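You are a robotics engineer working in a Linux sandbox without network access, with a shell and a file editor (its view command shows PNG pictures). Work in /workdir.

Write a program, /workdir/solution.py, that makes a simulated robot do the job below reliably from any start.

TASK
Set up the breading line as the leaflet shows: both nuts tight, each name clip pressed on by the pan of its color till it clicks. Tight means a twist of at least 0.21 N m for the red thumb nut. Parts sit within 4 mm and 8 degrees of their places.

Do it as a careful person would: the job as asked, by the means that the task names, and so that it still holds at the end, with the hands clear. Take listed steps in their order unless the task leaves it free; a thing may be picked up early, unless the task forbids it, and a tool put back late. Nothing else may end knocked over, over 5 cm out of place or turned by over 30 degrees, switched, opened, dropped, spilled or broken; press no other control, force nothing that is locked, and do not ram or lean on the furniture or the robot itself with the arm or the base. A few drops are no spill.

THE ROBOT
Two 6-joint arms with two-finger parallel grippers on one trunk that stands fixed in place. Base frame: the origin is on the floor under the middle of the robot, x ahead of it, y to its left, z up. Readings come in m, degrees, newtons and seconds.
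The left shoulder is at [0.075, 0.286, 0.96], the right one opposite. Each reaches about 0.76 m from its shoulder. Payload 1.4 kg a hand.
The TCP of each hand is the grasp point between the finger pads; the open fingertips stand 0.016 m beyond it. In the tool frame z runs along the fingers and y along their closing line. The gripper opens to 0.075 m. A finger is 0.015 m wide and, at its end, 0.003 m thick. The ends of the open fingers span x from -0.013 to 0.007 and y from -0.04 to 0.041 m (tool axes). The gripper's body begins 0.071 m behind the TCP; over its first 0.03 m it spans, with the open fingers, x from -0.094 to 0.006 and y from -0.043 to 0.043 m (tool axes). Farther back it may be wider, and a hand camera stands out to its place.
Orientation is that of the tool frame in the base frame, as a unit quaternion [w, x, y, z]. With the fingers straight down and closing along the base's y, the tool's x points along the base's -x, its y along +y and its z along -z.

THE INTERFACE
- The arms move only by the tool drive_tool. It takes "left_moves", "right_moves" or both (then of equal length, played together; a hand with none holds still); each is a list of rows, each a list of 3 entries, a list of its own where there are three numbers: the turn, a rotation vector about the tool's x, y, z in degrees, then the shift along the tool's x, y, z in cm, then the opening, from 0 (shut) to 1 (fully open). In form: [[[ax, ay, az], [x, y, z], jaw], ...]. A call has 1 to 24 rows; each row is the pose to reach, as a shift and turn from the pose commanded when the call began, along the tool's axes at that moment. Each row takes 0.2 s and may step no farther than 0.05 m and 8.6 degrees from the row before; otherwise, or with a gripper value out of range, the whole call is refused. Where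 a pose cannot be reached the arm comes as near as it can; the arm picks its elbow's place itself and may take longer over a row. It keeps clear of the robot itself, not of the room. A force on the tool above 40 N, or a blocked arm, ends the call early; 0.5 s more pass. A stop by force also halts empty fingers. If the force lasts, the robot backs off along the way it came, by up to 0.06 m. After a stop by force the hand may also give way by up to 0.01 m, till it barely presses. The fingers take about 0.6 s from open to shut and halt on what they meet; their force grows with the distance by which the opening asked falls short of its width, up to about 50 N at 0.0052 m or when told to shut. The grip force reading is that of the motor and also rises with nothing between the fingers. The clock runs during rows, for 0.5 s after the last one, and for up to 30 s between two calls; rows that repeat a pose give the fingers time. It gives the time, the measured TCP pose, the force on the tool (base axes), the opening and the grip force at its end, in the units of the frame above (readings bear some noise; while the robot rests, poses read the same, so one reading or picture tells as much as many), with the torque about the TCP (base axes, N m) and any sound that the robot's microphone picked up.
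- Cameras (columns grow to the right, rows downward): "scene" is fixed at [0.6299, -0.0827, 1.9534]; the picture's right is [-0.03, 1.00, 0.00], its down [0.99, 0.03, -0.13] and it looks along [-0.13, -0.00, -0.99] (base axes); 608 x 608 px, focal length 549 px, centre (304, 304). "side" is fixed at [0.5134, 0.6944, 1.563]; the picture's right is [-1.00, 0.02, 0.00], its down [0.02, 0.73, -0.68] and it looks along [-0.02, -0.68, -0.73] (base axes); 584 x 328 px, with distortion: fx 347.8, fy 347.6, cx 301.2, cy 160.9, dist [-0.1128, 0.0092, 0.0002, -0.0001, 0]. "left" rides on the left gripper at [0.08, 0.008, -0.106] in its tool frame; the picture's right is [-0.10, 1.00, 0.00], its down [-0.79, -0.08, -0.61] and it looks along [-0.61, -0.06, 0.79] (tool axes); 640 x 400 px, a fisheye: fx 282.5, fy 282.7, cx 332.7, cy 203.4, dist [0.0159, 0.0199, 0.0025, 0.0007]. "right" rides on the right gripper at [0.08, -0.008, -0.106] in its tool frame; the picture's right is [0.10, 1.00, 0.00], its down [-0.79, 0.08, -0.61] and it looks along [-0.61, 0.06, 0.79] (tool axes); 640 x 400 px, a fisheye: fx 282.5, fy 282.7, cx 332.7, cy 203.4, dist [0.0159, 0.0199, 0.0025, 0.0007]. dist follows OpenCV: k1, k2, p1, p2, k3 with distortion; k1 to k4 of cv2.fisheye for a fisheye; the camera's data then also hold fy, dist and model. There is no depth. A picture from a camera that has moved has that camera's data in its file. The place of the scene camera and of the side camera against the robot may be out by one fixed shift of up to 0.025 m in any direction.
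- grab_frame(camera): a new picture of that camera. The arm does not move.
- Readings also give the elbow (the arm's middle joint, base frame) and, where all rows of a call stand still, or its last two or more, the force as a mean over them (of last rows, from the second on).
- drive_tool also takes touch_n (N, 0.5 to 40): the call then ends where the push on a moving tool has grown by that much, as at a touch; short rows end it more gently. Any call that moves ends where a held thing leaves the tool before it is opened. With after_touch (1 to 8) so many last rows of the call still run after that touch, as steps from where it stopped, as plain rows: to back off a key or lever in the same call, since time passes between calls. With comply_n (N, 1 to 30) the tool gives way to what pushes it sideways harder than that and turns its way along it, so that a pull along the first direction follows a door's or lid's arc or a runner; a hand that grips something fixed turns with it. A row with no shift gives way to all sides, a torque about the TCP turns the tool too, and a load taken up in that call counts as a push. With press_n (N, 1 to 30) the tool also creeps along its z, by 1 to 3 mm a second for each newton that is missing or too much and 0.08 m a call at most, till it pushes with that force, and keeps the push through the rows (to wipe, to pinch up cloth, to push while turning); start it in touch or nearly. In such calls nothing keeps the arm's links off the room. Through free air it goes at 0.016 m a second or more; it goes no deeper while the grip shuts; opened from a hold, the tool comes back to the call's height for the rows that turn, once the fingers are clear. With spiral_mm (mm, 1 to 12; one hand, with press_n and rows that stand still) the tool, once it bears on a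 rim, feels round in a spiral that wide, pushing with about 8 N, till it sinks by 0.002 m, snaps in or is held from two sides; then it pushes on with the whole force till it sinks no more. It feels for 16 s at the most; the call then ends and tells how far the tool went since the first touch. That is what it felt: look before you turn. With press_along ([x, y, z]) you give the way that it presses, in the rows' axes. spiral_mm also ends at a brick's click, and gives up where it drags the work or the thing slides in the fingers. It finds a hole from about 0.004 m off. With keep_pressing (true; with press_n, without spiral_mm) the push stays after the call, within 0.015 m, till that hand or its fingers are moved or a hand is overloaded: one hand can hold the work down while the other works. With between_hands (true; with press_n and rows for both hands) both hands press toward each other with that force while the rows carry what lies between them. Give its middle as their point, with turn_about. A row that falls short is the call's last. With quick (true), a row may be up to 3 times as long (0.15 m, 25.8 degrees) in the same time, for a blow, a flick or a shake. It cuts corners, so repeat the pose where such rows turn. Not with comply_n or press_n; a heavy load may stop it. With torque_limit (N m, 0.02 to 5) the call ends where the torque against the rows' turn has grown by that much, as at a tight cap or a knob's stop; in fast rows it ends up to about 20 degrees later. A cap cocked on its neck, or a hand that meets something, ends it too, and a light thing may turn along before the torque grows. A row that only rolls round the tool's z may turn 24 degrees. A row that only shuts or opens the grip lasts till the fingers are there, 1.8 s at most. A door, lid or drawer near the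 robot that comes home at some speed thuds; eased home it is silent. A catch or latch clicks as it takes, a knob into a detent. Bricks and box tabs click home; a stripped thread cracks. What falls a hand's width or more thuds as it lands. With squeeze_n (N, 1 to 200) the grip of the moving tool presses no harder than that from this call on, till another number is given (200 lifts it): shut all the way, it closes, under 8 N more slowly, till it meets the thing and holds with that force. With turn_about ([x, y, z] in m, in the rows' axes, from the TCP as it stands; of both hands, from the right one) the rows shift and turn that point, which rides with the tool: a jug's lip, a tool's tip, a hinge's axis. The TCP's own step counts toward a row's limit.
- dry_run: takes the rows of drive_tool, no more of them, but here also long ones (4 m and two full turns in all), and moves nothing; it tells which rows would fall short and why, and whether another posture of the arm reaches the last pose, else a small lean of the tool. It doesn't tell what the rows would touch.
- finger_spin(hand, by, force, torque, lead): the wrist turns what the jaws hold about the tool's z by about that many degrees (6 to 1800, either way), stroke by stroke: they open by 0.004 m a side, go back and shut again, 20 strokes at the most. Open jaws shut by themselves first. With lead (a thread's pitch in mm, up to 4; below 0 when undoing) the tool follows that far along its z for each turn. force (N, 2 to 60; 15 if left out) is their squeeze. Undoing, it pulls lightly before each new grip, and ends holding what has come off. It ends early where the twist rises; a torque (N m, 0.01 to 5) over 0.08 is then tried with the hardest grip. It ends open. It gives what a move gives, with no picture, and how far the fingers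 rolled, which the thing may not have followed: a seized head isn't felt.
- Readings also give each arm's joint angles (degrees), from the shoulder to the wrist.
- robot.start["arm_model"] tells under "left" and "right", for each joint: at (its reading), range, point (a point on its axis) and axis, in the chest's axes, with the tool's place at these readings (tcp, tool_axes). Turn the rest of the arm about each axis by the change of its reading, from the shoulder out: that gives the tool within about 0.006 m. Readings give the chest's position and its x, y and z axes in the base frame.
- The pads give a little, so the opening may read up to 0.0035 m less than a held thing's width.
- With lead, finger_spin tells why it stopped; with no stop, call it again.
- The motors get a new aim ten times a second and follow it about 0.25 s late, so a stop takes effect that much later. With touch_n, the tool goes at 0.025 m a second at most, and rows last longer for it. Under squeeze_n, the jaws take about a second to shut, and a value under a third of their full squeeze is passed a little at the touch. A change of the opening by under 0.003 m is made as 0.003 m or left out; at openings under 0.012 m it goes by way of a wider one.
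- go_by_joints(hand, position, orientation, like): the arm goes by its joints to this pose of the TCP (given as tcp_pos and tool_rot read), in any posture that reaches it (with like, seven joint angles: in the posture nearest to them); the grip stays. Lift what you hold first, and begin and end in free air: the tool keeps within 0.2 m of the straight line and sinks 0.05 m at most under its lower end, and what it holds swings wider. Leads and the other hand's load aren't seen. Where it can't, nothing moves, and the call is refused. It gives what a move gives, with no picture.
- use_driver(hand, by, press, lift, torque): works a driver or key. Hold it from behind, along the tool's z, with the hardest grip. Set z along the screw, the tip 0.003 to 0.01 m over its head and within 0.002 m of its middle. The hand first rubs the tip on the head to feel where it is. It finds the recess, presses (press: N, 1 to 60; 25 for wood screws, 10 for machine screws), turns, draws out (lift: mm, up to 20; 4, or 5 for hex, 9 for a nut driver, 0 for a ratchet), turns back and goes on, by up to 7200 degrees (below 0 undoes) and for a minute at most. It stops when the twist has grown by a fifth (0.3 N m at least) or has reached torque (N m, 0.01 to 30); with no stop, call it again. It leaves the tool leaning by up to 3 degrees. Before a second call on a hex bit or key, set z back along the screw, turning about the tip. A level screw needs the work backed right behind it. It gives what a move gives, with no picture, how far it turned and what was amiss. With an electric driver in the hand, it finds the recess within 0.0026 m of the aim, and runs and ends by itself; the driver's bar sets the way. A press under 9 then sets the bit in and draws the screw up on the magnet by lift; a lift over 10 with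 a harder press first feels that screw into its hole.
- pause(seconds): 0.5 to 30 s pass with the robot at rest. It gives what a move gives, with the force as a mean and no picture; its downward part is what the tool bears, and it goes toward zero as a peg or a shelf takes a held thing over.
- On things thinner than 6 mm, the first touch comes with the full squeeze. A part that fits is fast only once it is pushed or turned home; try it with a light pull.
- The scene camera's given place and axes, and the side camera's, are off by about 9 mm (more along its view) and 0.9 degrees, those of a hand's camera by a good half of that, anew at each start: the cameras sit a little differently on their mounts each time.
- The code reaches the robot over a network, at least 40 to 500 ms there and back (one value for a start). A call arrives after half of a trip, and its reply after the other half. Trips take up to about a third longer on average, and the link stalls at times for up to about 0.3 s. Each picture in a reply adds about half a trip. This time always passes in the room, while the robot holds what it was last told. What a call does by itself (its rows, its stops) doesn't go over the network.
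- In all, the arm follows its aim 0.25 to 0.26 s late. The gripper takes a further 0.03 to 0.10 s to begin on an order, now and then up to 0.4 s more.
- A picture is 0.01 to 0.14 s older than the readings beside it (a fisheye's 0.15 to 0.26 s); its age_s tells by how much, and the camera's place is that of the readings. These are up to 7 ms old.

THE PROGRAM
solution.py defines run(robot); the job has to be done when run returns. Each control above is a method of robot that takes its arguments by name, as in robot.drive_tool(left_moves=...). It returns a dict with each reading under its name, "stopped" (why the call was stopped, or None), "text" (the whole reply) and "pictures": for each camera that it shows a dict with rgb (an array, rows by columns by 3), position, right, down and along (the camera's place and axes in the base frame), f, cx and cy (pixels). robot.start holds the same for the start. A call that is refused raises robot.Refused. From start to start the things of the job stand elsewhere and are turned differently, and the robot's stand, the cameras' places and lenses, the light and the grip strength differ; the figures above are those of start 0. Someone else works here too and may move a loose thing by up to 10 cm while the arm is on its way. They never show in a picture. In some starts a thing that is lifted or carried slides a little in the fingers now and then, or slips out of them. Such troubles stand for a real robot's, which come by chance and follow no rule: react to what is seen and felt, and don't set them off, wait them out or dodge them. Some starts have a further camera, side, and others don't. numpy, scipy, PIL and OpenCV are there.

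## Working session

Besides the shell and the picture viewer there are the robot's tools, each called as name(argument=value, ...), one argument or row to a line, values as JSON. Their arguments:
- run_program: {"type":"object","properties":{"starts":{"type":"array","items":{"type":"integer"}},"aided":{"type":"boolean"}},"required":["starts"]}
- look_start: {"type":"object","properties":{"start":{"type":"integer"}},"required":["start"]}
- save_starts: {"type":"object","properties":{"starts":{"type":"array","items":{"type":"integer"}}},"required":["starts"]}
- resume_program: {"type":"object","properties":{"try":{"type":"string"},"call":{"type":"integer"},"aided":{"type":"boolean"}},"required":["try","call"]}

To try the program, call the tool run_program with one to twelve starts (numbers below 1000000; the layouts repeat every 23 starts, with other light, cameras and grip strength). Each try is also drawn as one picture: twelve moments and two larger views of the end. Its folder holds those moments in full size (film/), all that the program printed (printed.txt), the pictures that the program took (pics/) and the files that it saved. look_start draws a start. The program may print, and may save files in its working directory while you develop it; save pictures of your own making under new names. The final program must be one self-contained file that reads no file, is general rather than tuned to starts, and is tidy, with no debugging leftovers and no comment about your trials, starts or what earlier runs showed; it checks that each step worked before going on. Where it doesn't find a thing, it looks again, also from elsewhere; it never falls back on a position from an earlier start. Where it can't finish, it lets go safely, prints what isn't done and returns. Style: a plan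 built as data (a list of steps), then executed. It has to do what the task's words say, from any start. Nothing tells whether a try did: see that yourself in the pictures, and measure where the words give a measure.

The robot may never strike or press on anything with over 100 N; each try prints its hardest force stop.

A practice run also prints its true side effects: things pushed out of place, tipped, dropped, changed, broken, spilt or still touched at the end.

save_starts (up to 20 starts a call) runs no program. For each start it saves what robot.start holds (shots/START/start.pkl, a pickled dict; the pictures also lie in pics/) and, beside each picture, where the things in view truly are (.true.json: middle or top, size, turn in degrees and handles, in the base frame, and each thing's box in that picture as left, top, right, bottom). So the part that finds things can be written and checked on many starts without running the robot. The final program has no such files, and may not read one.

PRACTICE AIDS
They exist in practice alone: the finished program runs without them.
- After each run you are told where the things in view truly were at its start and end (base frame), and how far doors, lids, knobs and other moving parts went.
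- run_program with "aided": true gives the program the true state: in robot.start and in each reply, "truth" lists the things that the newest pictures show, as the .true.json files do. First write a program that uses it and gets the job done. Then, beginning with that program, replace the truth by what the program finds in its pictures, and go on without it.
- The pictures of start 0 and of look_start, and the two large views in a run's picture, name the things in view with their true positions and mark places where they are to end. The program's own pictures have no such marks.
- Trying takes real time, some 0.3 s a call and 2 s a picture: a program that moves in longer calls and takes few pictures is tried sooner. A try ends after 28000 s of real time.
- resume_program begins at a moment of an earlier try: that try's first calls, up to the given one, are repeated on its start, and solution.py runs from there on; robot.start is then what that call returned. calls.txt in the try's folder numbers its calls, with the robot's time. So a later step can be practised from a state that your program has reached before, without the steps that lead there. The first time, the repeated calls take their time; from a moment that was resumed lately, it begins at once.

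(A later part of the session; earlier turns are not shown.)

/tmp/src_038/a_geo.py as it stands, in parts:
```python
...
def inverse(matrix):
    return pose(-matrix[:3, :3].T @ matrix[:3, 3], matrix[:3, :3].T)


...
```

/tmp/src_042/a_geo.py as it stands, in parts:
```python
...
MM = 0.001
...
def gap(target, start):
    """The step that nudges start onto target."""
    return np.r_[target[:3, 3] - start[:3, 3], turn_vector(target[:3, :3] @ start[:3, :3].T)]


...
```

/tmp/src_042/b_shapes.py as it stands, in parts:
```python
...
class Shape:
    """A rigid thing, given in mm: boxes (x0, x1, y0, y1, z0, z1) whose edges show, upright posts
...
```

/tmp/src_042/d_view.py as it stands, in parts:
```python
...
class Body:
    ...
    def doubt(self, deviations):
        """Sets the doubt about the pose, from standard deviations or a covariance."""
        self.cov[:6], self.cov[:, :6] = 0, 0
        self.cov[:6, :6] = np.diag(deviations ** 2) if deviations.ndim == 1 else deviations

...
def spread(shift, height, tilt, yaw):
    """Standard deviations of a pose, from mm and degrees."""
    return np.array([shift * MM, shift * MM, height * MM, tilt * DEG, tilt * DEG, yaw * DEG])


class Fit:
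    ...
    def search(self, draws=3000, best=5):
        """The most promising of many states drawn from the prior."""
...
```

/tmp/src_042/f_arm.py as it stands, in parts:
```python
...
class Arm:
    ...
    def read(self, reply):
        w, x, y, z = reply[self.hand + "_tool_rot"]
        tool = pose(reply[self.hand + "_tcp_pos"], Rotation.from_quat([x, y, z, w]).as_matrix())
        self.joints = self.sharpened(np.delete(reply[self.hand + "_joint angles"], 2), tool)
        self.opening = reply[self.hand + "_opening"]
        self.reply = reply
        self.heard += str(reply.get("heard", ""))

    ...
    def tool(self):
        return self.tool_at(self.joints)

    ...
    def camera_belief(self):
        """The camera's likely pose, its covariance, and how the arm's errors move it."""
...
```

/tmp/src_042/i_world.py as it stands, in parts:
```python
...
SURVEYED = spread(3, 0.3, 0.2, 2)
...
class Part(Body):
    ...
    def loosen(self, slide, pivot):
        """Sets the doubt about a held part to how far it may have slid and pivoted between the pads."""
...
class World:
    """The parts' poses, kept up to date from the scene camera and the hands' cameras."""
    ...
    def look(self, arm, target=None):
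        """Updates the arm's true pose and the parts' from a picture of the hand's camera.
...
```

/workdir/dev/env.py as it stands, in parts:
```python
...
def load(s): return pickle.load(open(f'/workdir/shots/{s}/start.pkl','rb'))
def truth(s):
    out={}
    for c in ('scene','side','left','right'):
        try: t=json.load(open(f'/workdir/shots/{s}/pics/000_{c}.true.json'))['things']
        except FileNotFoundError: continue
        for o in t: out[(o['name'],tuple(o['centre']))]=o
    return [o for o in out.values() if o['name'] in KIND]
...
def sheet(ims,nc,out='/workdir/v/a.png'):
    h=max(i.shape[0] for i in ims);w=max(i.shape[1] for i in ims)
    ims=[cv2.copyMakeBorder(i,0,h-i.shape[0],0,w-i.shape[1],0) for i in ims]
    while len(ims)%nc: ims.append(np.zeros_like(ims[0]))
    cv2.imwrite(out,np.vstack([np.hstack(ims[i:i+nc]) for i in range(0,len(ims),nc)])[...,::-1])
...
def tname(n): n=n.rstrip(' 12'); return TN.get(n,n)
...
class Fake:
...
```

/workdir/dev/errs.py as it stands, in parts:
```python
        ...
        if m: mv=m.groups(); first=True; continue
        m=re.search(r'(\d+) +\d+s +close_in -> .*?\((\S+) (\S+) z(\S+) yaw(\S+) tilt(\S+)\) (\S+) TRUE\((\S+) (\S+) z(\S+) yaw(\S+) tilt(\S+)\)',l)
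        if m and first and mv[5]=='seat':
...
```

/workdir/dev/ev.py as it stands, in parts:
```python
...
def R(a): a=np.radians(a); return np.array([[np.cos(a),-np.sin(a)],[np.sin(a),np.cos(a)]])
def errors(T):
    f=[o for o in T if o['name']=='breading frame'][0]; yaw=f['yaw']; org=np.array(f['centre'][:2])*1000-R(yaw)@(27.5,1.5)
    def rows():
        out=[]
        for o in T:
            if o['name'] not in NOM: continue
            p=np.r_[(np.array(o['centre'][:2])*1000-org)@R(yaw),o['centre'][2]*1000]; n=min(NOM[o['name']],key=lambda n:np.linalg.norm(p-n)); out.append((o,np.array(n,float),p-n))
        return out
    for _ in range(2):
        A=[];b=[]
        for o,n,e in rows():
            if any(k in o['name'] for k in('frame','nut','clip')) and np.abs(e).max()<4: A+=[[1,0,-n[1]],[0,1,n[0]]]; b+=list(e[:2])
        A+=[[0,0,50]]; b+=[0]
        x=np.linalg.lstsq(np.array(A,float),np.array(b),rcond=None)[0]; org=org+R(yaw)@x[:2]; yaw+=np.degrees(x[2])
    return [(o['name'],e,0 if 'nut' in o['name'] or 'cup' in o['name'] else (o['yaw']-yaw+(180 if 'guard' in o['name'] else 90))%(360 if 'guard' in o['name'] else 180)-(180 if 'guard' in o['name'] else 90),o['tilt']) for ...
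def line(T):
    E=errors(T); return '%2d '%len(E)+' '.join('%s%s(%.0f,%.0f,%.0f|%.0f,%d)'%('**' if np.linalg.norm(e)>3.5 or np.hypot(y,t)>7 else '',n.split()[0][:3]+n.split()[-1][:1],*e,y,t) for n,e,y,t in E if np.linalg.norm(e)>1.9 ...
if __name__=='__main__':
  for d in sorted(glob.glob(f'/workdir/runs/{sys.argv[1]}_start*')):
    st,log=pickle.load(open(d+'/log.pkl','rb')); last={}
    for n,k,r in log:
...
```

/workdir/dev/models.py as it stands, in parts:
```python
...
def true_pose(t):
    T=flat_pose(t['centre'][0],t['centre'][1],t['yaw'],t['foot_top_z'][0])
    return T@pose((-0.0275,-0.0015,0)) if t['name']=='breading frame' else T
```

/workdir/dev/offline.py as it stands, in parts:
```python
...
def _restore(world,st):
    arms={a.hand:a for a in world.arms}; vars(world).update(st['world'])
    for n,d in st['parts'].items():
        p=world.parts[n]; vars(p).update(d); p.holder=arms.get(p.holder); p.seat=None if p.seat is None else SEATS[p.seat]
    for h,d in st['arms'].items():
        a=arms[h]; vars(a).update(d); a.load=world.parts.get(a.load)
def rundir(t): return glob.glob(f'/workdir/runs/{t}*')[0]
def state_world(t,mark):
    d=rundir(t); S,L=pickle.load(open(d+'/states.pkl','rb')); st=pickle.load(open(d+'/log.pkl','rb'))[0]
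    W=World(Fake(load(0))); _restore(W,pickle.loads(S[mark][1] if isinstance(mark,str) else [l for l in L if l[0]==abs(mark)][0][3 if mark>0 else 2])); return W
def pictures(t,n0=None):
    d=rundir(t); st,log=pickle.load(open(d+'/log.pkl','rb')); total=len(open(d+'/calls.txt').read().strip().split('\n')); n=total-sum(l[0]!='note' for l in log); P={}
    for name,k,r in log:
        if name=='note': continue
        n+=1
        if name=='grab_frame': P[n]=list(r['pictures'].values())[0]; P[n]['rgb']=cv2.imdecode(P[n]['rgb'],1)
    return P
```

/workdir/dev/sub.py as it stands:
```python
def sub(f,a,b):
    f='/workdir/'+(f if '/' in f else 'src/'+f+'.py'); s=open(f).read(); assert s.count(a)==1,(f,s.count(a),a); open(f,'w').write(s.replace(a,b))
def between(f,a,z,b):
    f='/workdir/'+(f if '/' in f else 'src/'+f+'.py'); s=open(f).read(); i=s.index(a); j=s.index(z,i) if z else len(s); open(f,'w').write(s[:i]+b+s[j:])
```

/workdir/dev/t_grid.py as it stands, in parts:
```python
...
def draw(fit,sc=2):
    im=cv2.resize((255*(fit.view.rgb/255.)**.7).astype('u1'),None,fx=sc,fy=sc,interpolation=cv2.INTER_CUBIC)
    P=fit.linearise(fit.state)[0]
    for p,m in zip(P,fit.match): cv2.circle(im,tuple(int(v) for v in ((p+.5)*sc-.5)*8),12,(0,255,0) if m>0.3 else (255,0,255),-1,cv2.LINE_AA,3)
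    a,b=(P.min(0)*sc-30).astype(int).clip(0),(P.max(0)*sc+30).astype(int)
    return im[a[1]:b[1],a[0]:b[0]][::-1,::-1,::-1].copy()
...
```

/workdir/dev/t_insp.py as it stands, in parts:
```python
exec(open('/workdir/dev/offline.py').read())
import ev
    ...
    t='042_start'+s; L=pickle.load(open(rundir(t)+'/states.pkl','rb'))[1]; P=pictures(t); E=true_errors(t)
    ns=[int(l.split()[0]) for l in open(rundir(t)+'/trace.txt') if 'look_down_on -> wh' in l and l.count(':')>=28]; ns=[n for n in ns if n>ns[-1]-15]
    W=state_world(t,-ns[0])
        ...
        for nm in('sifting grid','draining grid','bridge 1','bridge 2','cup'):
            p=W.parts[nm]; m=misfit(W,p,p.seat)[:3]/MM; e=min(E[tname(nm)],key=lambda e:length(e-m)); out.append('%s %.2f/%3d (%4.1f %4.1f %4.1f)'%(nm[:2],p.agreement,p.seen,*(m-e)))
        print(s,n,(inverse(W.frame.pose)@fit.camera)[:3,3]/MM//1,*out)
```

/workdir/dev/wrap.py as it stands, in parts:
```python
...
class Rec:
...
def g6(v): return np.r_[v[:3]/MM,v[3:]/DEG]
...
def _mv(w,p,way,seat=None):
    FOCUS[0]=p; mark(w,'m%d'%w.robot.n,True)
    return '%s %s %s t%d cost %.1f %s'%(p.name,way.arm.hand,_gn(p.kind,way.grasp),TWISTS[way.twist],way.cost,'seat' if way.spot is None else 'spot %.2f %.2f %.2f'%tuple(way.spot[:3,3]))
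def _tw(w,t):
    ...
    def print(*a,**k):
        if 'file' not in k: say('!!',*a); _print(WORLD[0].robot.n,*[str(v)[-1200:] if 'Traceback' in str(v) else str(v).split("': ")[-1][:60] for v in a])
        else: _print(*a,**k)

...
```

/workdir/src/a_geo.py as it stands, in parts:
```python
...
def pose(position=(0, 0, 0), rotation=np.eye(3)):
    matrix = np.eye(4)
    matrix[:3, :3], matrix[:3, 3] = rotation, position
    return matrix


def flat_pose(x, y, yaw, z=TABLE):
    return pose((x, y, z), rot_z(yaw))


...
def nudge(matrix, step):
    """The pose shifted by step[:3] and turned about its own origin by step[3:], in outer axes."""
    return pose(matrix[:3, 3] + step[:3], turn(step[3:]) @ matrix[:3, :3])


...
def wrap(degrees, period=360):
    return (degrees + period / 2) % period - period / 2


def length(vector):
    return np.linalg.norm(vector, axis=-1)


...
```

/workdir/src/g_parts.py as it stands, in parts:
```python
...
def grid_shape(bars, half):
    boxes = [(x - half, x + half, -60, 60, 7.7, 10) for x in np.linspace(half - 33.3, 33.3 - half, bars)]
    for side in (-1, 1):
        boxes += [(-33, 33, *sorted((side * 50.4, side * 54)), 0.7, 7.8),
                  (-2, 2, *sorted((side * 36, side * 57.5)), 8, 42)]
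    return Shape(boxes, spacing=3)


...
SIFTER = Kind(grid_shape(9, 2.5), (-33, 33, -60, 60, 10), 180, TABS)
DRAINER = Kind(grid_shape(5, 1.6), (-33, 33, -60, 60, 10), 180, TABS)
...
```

View /workdir/v/a.png

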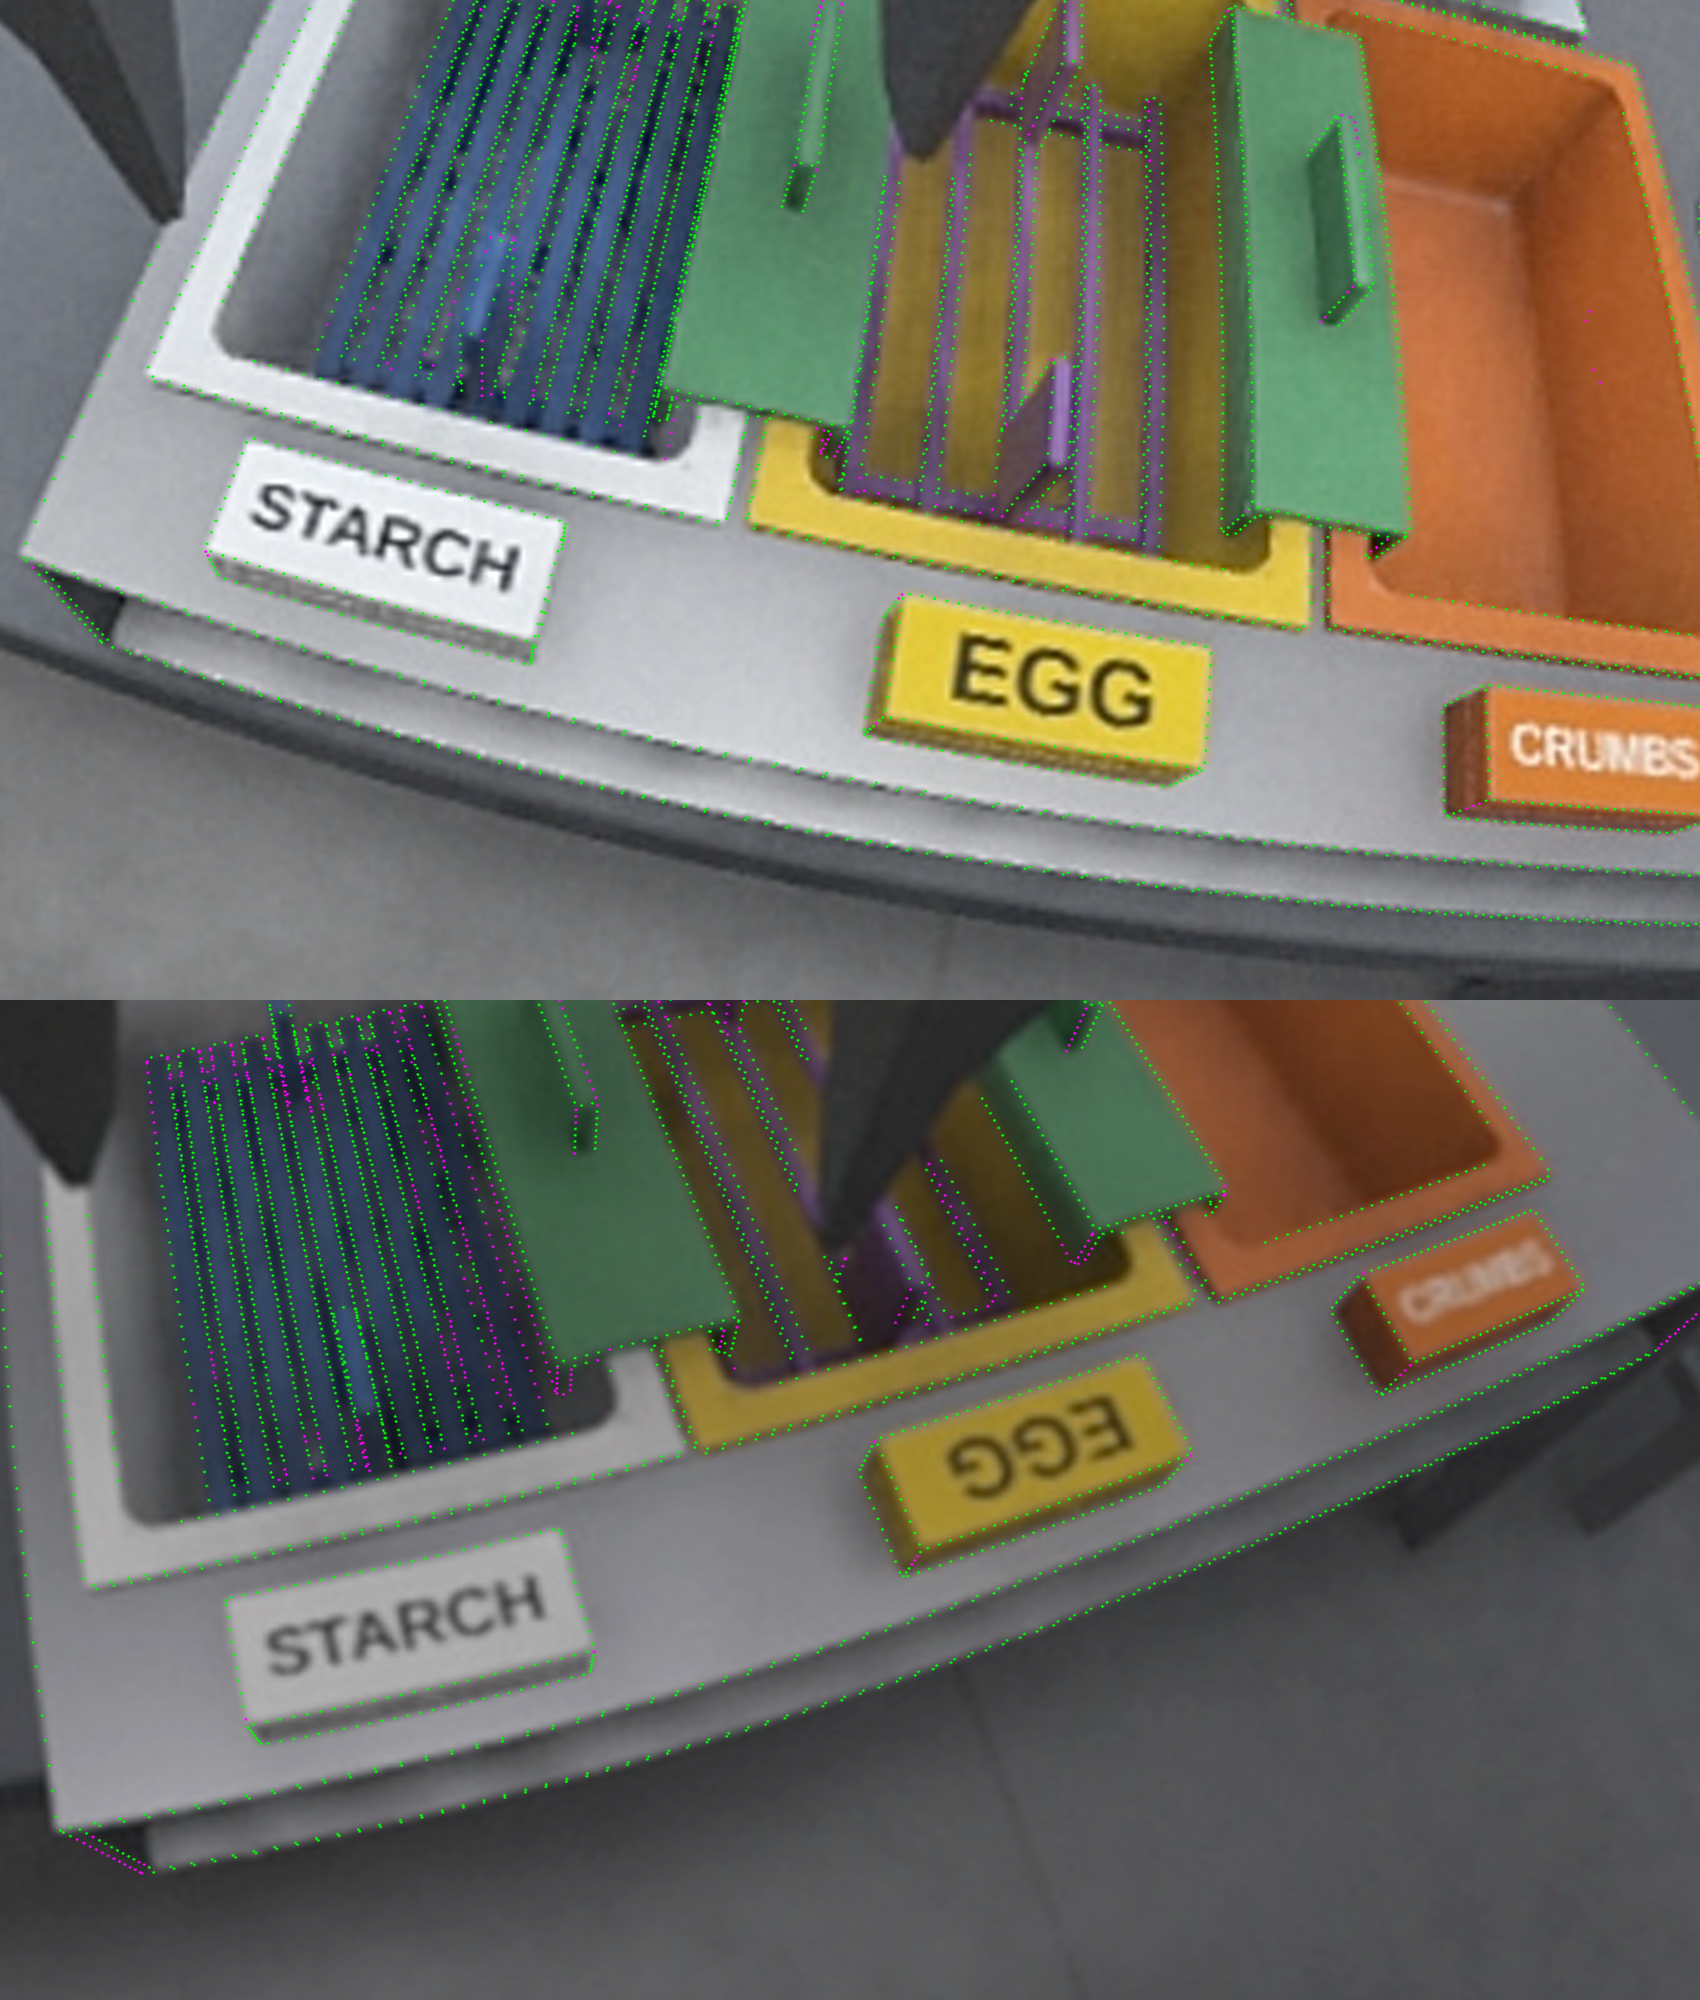

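```bash
cd /workdir && export OMP_NUM_THREADS=1 OPENBLAS_NUM_THREADS=1; ls v | head -50; ls *.png *.pkl 2>/dev/null; python - <<'E'
exec(open('/workdir/dev/env.py').read())
for s in range(23):
    th=truth(s); f=[o for o in th if o['name']=='breading frame'][0]['yaw']
    print(s,f,*['%s %4d'%(o['name'].split()[0][:3],wrap(o['yaw']-f)) for o in sorted(th,key=lambda o:o['name'].split()[-1]+o['name']) if any(k in o['name'] for k in('clip','pan','guard','grid'))])
E
```

```text
L00.png
L01.png
L02.png
L03.png
L04.png
L05.png
L06.png
L07.png
L08.png
L09.png
L10.png
L11.png
L12.png
L13.png
L14.png
L15.png
L16.png
L17.png
L18.png
L19.png
L20.png
L21.png
L22.png
L23.png
a.png
b.png
c.png
leaflet.png
look46.png
look47.png
look48.png
look52.png
m0.png
m1.png
cams.pkl
fits6.pkl
leaf.pkl
0 -85.0 cru   77 egg  -26 sta  164 dra   79 sif   11 spl   -5 ora   82 whi   81 yel  -52
1 -91.0 cru  116 egg -166 sta    8 dra -100 sif   68 spl   -1 ora   90 whi   97 yel  120
2 -87.0 cru   33 egg   16 sta   43 dra  108 sif -179 spl  179 ora  -90 whi   88 yel  -25
3 -93.0 cru -161 egg   30 sta    6 dra   84 sif  -69 spl    3 ora   92 whi   75 yel -163
4 -90.0 cru  -38 egg -151 sta -140 dra  104 sif  177 spl    0 ora   90 whi  -60 yel  -94
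5 -94.0 cru   65 egg   84 sta    6 dra   94 sif -141 spl    1 ora   88 whi   94 yel -180
6 86.0 cru  172 egg  177 sta  -18 dra -167 sif  -57 spl -176 ora  -92 whi  -86 yel   58
7 -90.0 cru  -26 egg  -62 sta   32 dra   93 sif -127 spl   -1 ora   82 whi  115 yel -169
8 -79.0 cru   -3 egg   -9 sta  166 dra   90 sif  156 spl  -14 ora  -91 whi   77 yel  119
9 -92.0 cru  161 egg   70 sta -108 dra  -26 sif   89 spl    2 ora   92 whi   83 yel  -97
10 81.0 cru -145 egg  -51 sta  126 dra   -2 sif   39 spl -168 ora  -75 whi  -92 yel  -19
11 -77.0 cru   81 egg -141 sta  -41 dra   89 sif   -6 spl  -11 ora   77 whi   76 yel  -93
12 -86.0 cru   -9 egg -122 sta  -73 dra   -2 sif  -93 spl  -11 ora   63 whi   84 yel  -92
13 -98.0 cru   -8 egg  -53 sta    9 dra   62 sif  102 spl    7 ora  109 whi  106 yel    8
14 -89.0 cru -103 egg   -7 sta   15 dra   75 sif -165 spl    5 ora   70 whi   88 yel -135
15 -88.0 cru -170 egg   36 sta  101 dra  -15 sif   -9 spl   -2 ora  -84 whi   88 yel  -44
16 -84.0 cru    5 egg   11 sta  -23 dra -167 sif -117 spl  -13 ora   79 whi   80 yel  -78
17 -94.0 cru   28 egg   91 sta   19 dra  -73 sif  165 spl    8 ora  108 whi   97 yel   81
18 -95.0 cru  164 egg -107 sta   10 dra -145 sif   90 spl -175 ora   86 whi   91 yel  147
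19 100.0 cru   -6 egg  -29 sta  170 dra -173 sif  -10 spl  170 ora -105 whi  -93 yel  166
20 -88.0 cru  -16 egg    3 sta   81 dra   86 sif   47 spl    1 ora   89 whi   87 yel -152
21 -91.0 cru -163 egg -178 sta  -95 dra -111 sif -121 spl    0 ora   87 whi  101 yel   23
22 -104.0 cru  -34 egg   14 sta    3 dra -150 sif   23 spl   13 ora  -76 whi  100 yel -110
```

View /workdir/v/leaflet.png

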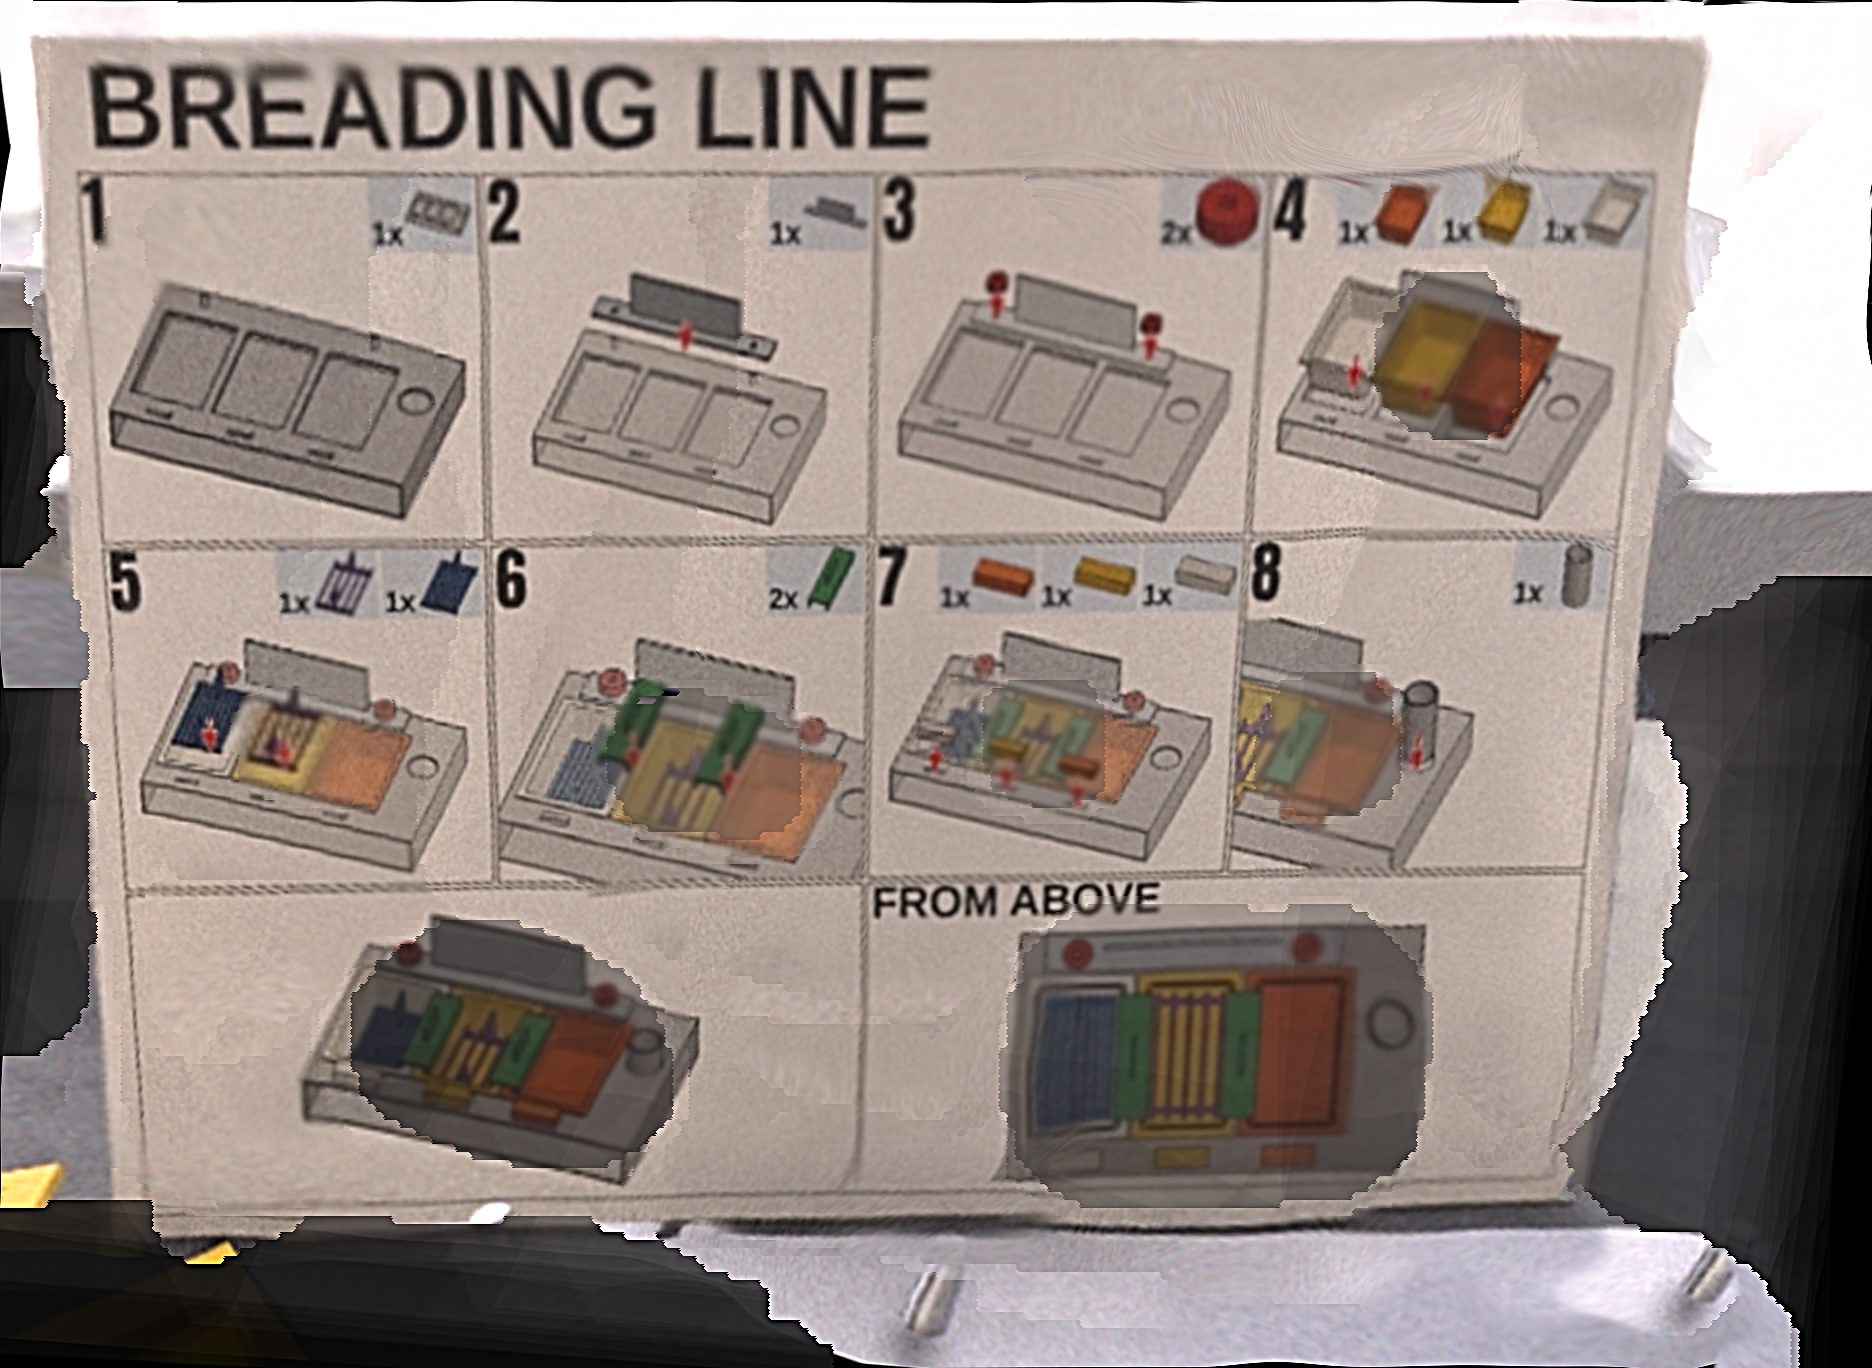

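```bash
cd /workdir && export OMP_NUM_THREADS=1 OPENBLAS_NUM_THREADS=1; python - <<'E'
s=open('dev/ev.py').read()
s=s.replace("def errors(T):","def errors(T,frame=False):").replace("    return [(o['name'],e,0","    if frame: return org/1000,yaw\n    return [(o['name'],e,0")
open('dev/ev.py','w').write(s)
E
cat > dev/chain.py <<'E'
exec(open('/workdir/dev/offline.py').read())
import ev,re
class Run:
    def __init__(s,t):
        s.t=t; d=rundir(t); s.S,L=pickle.load(open(d+'/states.pkl','rb')); s.L={l[0]:l for l in L}; s.trace=open(d+'/trace.txt').read().split('\n')
        st,log=pickle.load(open(d+'/log.pkl','rb')); log=[l for l in log if l[0]!='note']; n0=len(open(d+'/calls.txt').read().strip().split('\n'))-len(log)
        s.log={n0+1+k:l for k,l in enumerate(log)}
    def picture(s,n):
        p=dict(list(s.log[n][2]['pictures'].values())[0]); p['rgb']=cv2.imdecode(p['rgb'],1); return p
    def truth(s,n):
        last={}
        for k in range(max(min(s.log),n-60),n+1):
            by={}
            for o in (s.log[k][2].get('truth') or []): by.setdefault(o['name'],[]).append(o)
            last.update({a:b for a,b in by.items() if len(b)>=len(last.get(a,[])) or k==n})
        return sum(last.values(),[])
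    def true_rel(s,n,name,near):
        T=s.truth(n); org,yaw=ev.errors(T,True); F=flat_pose(*org,yaw)
        return min((inverse(F)@true_pose(o) for o in T if o['name']==tname(name)),key=lambda a:length(a[:3,3]-near))
    def moves(s,pat):
        cur=None
        for l in s.trace:
            m=re.match(r' *(\d+) +\d+s move (.*) (left|right) (p\S+ h\d+ t\S+) cost \S+ (\w+)',l)
            if m: cur=(int(m[1]),m[2],m[4]) if re.search(pat,m[2]) and m[5]=='seat' and m[4].endswith('t0') else None; ci=None
            elif cur and 'close_in ->' in l: ci=ci or int(l.split()[0])
            elif cur and '!!' in l: cur=None
            elif cur and 'let_go ->' in l: yield cur+(ci,int(l.split()[0])); cur=None
W0=[None]
def world_at(R,n,after=False):
    W=World(Fake(ST0)); _restore(W,pickle.loads(R.L[n][3 if after else 2])); return W
ST0=load(0)
def chain(R,n0,name,n1,released=lambda p:None):
    mine=prev=None; out={}
    for n in sorted(k for k in R.L if n0<k<=n1):
        W=world_at(R,n); p=W.parts[name]; arm=[a for a in W.arms if a.hand==R.L[n][1]][0]; target=None
        if mine is None:
            f=Part(name,p.kind,p.colour); p.cov,p.stretch=f.cov,f.stretch; p.doubt(SURVEYED); target=p
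        elif p.holder and not mine.holder:
            T=prev@inverse(p.in_hand); g=min(p.kind.grasps,key=lambda g:np.abs(g-inverse(p.in_hand)).sum()); off=gap(inverse(mine.pose@g)@T,np.eye(4))
            p.in_hand=inverse(g@nudge(np.eye(4),off*(1,0,1,0,1,0))); p.pose=arm.tool@p.in_hand; p.cov,p.stretch=mine.cov,mine.stretch; p.loosen(.6,2); target=p
        elif mine.holder and not p.holder:
            p.cov,p.stretch=mine.cov,mine.stretch; p.pose[2,3]=(W.frame.pose@p.seat.pose)[2,3]+p.seat.thread; p.doubt(spread(2,2,1.5,2.5)); released(p); target=p
        else: p.pose,p.cov,p.stretch,p.in_hand=mine.pose,mine.cov,mine.stretch,mine.in_hand
        W.robot.next={'pictures':{arm.hand:R.picture(n)}}; fit=W.look(arm,target); mine=p; prev=pickle.loads(R.L[n][3])['parts'][name]['pose']
        at=inverse(W.frame.pose)@p.pose; out[n]=((at[:3,3]-R.true_rel(n,name,at[:3,3])[:3,3])/MM,p.agreement,fit)
    return out
RUNS=['042_start%d'%s for s in(117,120,121,124,126,127,128,131,134)]
def report(pat,runs=RUNS,verbose=True,**k):
    A=[]
    for t in runs:
        R=Run(t)
        for n0,name,g,ci,n1 in R.moves(pat):
            o=chain(R,n0,name,n1,**k); ks=sorted(o); e=[o[ci][0],o[ks[-2]][0],o[n1][0]]; A.append(e)
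            if verbose: print(t[-3:],n0,name[:4],g,*['(%4.1f %4.1f %4.1f)'%tuple(v) for v in e],'%.2f %.2f'%(o[ci][1],o[n1][1]),flush=True)
    print('rms',*np.sqrt((np.array(A)**2).mean(0)).round(1),'max',length(np.array(A)[...,:2]).max(0).round(1))
if __name__=='__main__': report(sys.argv[1])
E
time python dev/chain.py grid
```

```text
117 941 drai p20 h2 t0 ( 0.5  0.5 -0.3) ( 0.0  0.4 -0.6) (-0.0  0.3 -1.2) 0.75 0.66
117 971 sift p41 h2 t0 ( 0.3  4.8 -1.7) ( 0.5  4.7 -2.4) (-0.2  1.7 -2.6) 0.65 0.63
120 1011 drai p28 h0 t0 ( 0.2  2.7 -2.3) (-0.7  3.1 -2.1) (-0.5  3.7 -4.0) 0.59 0.48
120 1078 sift p35 h1 t0 (-12.3  1.3  1.7) (-11.6  0.8 -0.0) ( 2.2  0.1  2.1) 0.75 0.47
121 1022 sift p20 h1 t0 ( 0.7  0.2 -0.6) (-0.3  0.4 -0.4) (-0.2  0.9 -0.6) 0.78 0.71
121 1067 drai p28 h3 t0 ( 0.6  0.7 -0.2) ( 0.5 -0.0 -0.9) ( 0.3  0.8 -1.1) 0.63 0.64
124 1082 drai p20 h2 t0 ( 0.4  2.0 -2.1) ( 0.2  2.3 -2.6) ( 0.2  2.1 -2.8) 0.68 0.58
124 1108 sift p35 h3 t0 (-0.6  0.9 -0.6) (-1.6  1.0 -1.9) (-2.0  0.2 -2.5) 0.81 0.81
126 1097 drai p28 h3 t0 (-0.9  0.3 -0.4) (-1.2  0.3 -0.7) (-1.9  0.6 -2.4) 0.72 0.74
126 1202 sift p0 h2 t0 ( 0.4  0.4 -0.9) ( 0.4  1.0 -0.8) ( 0.5 -0.4 -1.3) 0.74 0.74
127 1035 drai p20 h2 t0 (-0.7  1.3 -1.8) (-0.7  1.7 -1.2) (-0.6  1.7 -2.5) 0.64 0.50
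127 1102 sift p35 h0 t0 (-1.3  0.6 -1.7) (-3.6  1.1 -2.6) (-1.1 -6.3 -4.2) 0.57 0.58
127 1443 sift p10 h2 t0 (-0.5 -0.8  0.1) (-0.5 -0.2 -0.4) (-0.3 -1.7 -0.5) 0.53 0.56
128 862 drai p10 h2 t0 (-0.5  2.8 -2.3) (-0.2  1.5 -2.4) (-0.1  2.0 -3.3) 0.73 0.70
128 915 sift p28 h2 t0 (-0.0  2.6 -1.6) ( 0.2  2.1 -1.0) (-0.3  0.8 -1.6) 0.67 0.72
131 924 drai p20 h2 t0 (-0.3 -0.1 -0.3) (-0.1 -0.4  0.0) (-0.1 -0.9 -0.7) 0.75 0.68
131 976 sift p28 h0 t0 ( 0.2 -1.0  0.3) ( 0.4 -1.9  0.1) (-0.0 -1.2 -0.2) 0.69 0.78
134 1103 sift p10 h2 t0 (-0.5 -1.1 -2.4) (-0.3 -1.2 -2.4) (-0.0 -1.5 -3.2) 0.64 0.69
134 1128 drai p20 h0 t0 (-0.5 -0.4  0.3) (-0.7 -0.4 -0.8) (-0.9 -0.2 -1.0) 0.59 0.54
134 1390 sift p0 h2 t0 (-0.5  0.5 -0.4) (-0.5  0.7 -1.2) (-0.5 -0.3 -1.5) 0.69 0.60
rms [2.8 1.7 1.4] [2.8 1.7 1.5] [0.9 2.  2.3] max [12.4 11.7  6.4]
real	1m22.100s
user	1m24.171s
sys	0m1.260s
```

```bash
cd /workdir && export OMP_NUM_THREADS=1 OPENBLAS_NUM_THREADS=1; cat > dev/t_var.py <<'E'
exec(open('/workdir/dev/chain.py').read().split("if __name__")[0])
def gshape(bars,half,L=60,zt=10,zb=7.7,f0=50.4,f1=54,fz=.7,fx=33,t0=36,t1=57.5,tz=42,W=33.3,tw=2):
    boxes=[(x-half,x+half,-L,L,zb,zt) for x in np.linspace(half-W,W-half,bars)] if bars>1 else [(-W,W,-L,L,zb,zt)]
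    for side in(-1,1): boxes+=[(-fx,fx,*sorted((side*f0,side*f1)),fz,zb+.1),(-tw,tw,*sorted((side*t0,side*t1)),zb+.3,tz)]
    return Shape(boxes,spacing=3)
def tight(p): p.doubt(spread(2,.1,.2,2.5))
for v in sys.argv[1:]:
    kw=eval('dict(%s)'%v); sb=kw.pop('sb',9); sh=kw.pop('sh',2.5); dh=kw.pop('dh',1.6); rel=kw.pop('rel',tight); vb=kw.pop('v',0)
    SIFTER.shape=gshape(sb,sh,**kw); DRAINER.shape=gshape(5,dh,**kw); print('==',v); report('grid',verbose=vb,released=rel)
E
sed -i "s/print('rms',\*np.sqrt/print('med',np.median(np.array(A)[...,2],0).round(1),'rms',*np.sqrt/; s/'max',length(np.array(A)\[...,:2\]).max(0).round(1))/'top',*np.sort(length(np.array(A)[...,:2]),0)[-3:].T.round(1),flush=True)/" dev/chain.py
(python dev/t_var.py "" "W=32.9,fx=32.6" "W=32.9,fx=32.6,sb=1" > /tmp/o1 & python dev/t_var.py "W=32.9,fx=32.6,zb=8.2,zt=10.3,fz=1.5,sh=2.3,dh=1.4" "W=32.9,fx=32.6,zb=8.5,zt=11,fz=2" "sb=1" > /tmp/o2; wait); cat /tmp/o1 /tmp/o2
```

```text
== 
med [-0.6 -1.  -0.1] rms [2.8 1.7 1.4] [2.8 1.7 1.5] [1.2 1.3 0.7] top [ 2.8  4.8 12.4] [ 3.7  4.8 11.7] [1.9 3.6 4.9]
== W=32.9,fx=32.6
med [-0.6 -0.9 -0.1] rms [2.7 1.7 1.3] [2.7 1.6 1.5] [0.5 1.3 0.1] top [ 2.8  4.7 12. ] [ 3.8  4.7 11.2] [1.5 1.9 4. ]
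== W=32.9,fx=32.6,sb=1
med [-0.8 -0.9 -0.1] rms [2.2 2.4 2. ] [2.3 2.4 2.4] [1.9 2.  1.7] top [6.  7.  8.9] [6.1 7.  8.2] [3.9 6.3 7. ]
== W=32.9,fx=32.6,zb=8.2,zt=10.3,fz=1.5,sh=2.3,dh=1.4
med [-0.7 -1.1 -0.1] rms [2.7 1.6 1.4] [2.7 1.6 1.6] [1.2 1.7 0.9] top [ 3.   4.5 12. ] [ 3.3  4.6 11.2] [2.5 2.6 4.2]
== W=32.9,fx=32.6,zb=8.5,zt=11,fz=2
med [-1.1 -1.3 -0.1] rms [2.6 1.5 1.6] [2.5 1.6 1.8] [1.8 1.9 0.7] top [ 2.8  4.4 11.3] [ 3.5  4.6 10.5] [2.8 3.  6.8]
== sb=1
med [-1.  -0.9 -0.1] rms [3.5 2.4 1.5] [3.4 2.3 1.8] [3.5 2.2 1.2] top [ 5.1  6.6 15.3] [ 5.   6.7 14.6] [ 4.7  6.9 15.1]
```

```bash
cd /workdir && export OMP_NUM_THREADS=1 OPENBLAS_NUM_THREADS=1; python - <<'E'
exec(open('/workdir/dev/sub.py').read())
sub('g_parts','np.linspace(half - 33.3, 33.3 - half, bars)','np.linspace(half - 33, 33 - half, bars)')
sub('g_parts','(-33, 33, *sorted((side * 50.4','(-32.6, 32.6, *sorted((side * 50.4')
E
cat > dev/t_ci.py <<'E'
exec(open('/workdir/dev/chain.py').read().split("if __name__")[0])
rows={}
for t in sorted(glob.glob('/workdir/runs/%s_start*'%sys.argv[1])):
    R=Run(t.split('/')[-1])
    if 'end' not in R.trace[-2] or any('NOT DONE' in l for l in R.trace): continue
    for n0,name,g,ci,n1 in R.moves('.'):
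        e=[]
        for n in(ci,n1):
            st=pickle.loads(R.L[n][3])['parts']; at=inverse(st['frame']['pose'])@st[name]['pose']; e.append((at[:3,3]-R.true_rel(n,name,at[:3,3])[:3,3])/MM)
        rows.setdefault(name.split()[-1] if not name[-1].isdigit() else name.split()[0],[]).append(e)
        if max(length(e[0][:2]),length(e[1][:2]))>3 and 'grid' not in name: print(t[-3:],n0,name,g,ci,*np.round(e,1))
for k,v in rows.items(): print(k,len(v),'mean',*np.mean(v,0).round(1),'rms',*np.sqrt(np.mean(np.square(v),0)).round(1))
E
python dev/t_ci.py 042
```

```text
120 272 guard p28 h1 t0 289 [-0.1  3.2  3.6] [-3.9 -3.2  2.2]
120 297 nut 1 p28 h4 t0 336 [-3.8  0.2  0. ] [-1.8 -0.5 -0.2]
120 375 nut 2 p28 h4 t0 403 [ 2.6  1.9 -0.5] [ 2.7  1.2 -0.1]
124 264 guard p35 h0 t0 296 [1.8 3.8 4.2] [ 0.3 -1.1  1. ]
127 207 guard p28 h3 t0 240 [-3.9 -0.6  2.5] [ 0.4 -0.8  2.1]
127 280 nut 1 p20 h11 t0 302 [-2.8 -0.  -0. ] [-3.5  0.5  0.2]
134 390 guard p20 h6 t0 421 [-0.4 -3.1  3. ] [-1.1 -1.4  1.4]
134 559 nut 2 p28 h10 t0 581 [-2.   0.1  0.5] [-3.1  0.7 -0. ]
134 1348 cup p28 h3 t0 1370 [ 0.7 -0.3  0.6] [ 3.1 -0.7  1.8]
guard 9 mean [-0.2  0.5  3.2] [-0.5 -1.5  1.3] rms [2.1 2.2 3.5] [1.7 1.7 1.5]
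nut 18 mean [-0.4  0.2  0.2] [-0.3  0.1  0. ] rms [1.7 1.  0.7] [1.7 0.8 0.5]
pan 27 mean [0.6 0.5 1.5] [0.4 0.6 0.2] rms [1.1 0.9 1.8] [1.  1.  0.7]
grid 20 mean [-0.4 -1.  -1.2] [-0.5 -1.3 -1.6] rms [1.9 2.5 1.6] [1.6 2.3 2. ]
bridge 19 mean [0.1 0.4 1.5] [-0.1  0.1  0.2] rms [0.5 1.  1.8] [0.5 0.6 0.6]
cup 12 mean [-0.2  0.7  0.2] [ 0.5 -0.3  0.3] rms [0.8 1.  1.1] [1.3 1.3 1.7]
```

```bash
cd /workdir && export OMP_NUM_THREADS=1 OPENBLAS_NUM_THREADS=1; cat > dev/t_lock.py <<'E'
exec(open('/workdir/dev/chain.py').read().split("if __name__")[0])
R=Run('042_start120'); ims=[]
for n in(1081,1097,1100):
    W=world_at(R,n); arm=W.arms[1]; print(n,g6(np.sqrt(np.diag(arm.camera_belief()[1]))),arm.joints)
    W.robot.next={'pictures':{arm.hand:R.picture(n)}}; p=W.parts['sifting grid']; fit=W.look(arm,p); print(g6(gap(fit.camera,fit.starts[0])),[(b.name,round(b.agreement,2),int(b.seen)) for b in fit.bodies if b.seen>5]); ims.append(draw(fit))
sheet(ims[::2],1)
E
python dev/t_lock.py
```

```text
1081 [1.66 1.87 1.66 0.37 0.43 0.43] [  8.79  60.56  55.    42.1  111.73  33.02]
[ 4.3  -0.19  2.27  0.35  0.9   1.76] [('frame', np.float64(0.46), 11), ('sifting grid', np.float64(0.77), 953), ('bridge 1', np.float64(0.38), 29), ('cup', np.float64(0.45), 49)]
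1097 [1.7  1.88 1.66 0.37 0.43 0.43] [  8.32  61.21  58.71  36.37 112.4   34.6 ]
[ 1.92  1.75 -0.72 -0.06 -0.33  0.44] [('frame', np.float64(0.64), 7), ('sifting grid', np.float64(0.76), 741), ('bridge 1', np.float64(0.58), 58), ('cup', np.float64(0.55), 36)]
1100 [1.9  1.76 1.73 0.36 0.45 0.42] [ 46.8   53.99  58.34  40.12  64.53 -34.21]
[-1.5   1.83 -0.98 -0.47  0.1  -0.67] [('frame', np.float64(0.42), 70), ('white pan', np.float64(0.59), 166), ('yellow pan', np.float64(0.29), 103), ('guard', np.float64(0.5), 62), ('sifting grid', np.float64(0.56), 748), ('nut 2', np.float64(0.22), 39)]
```

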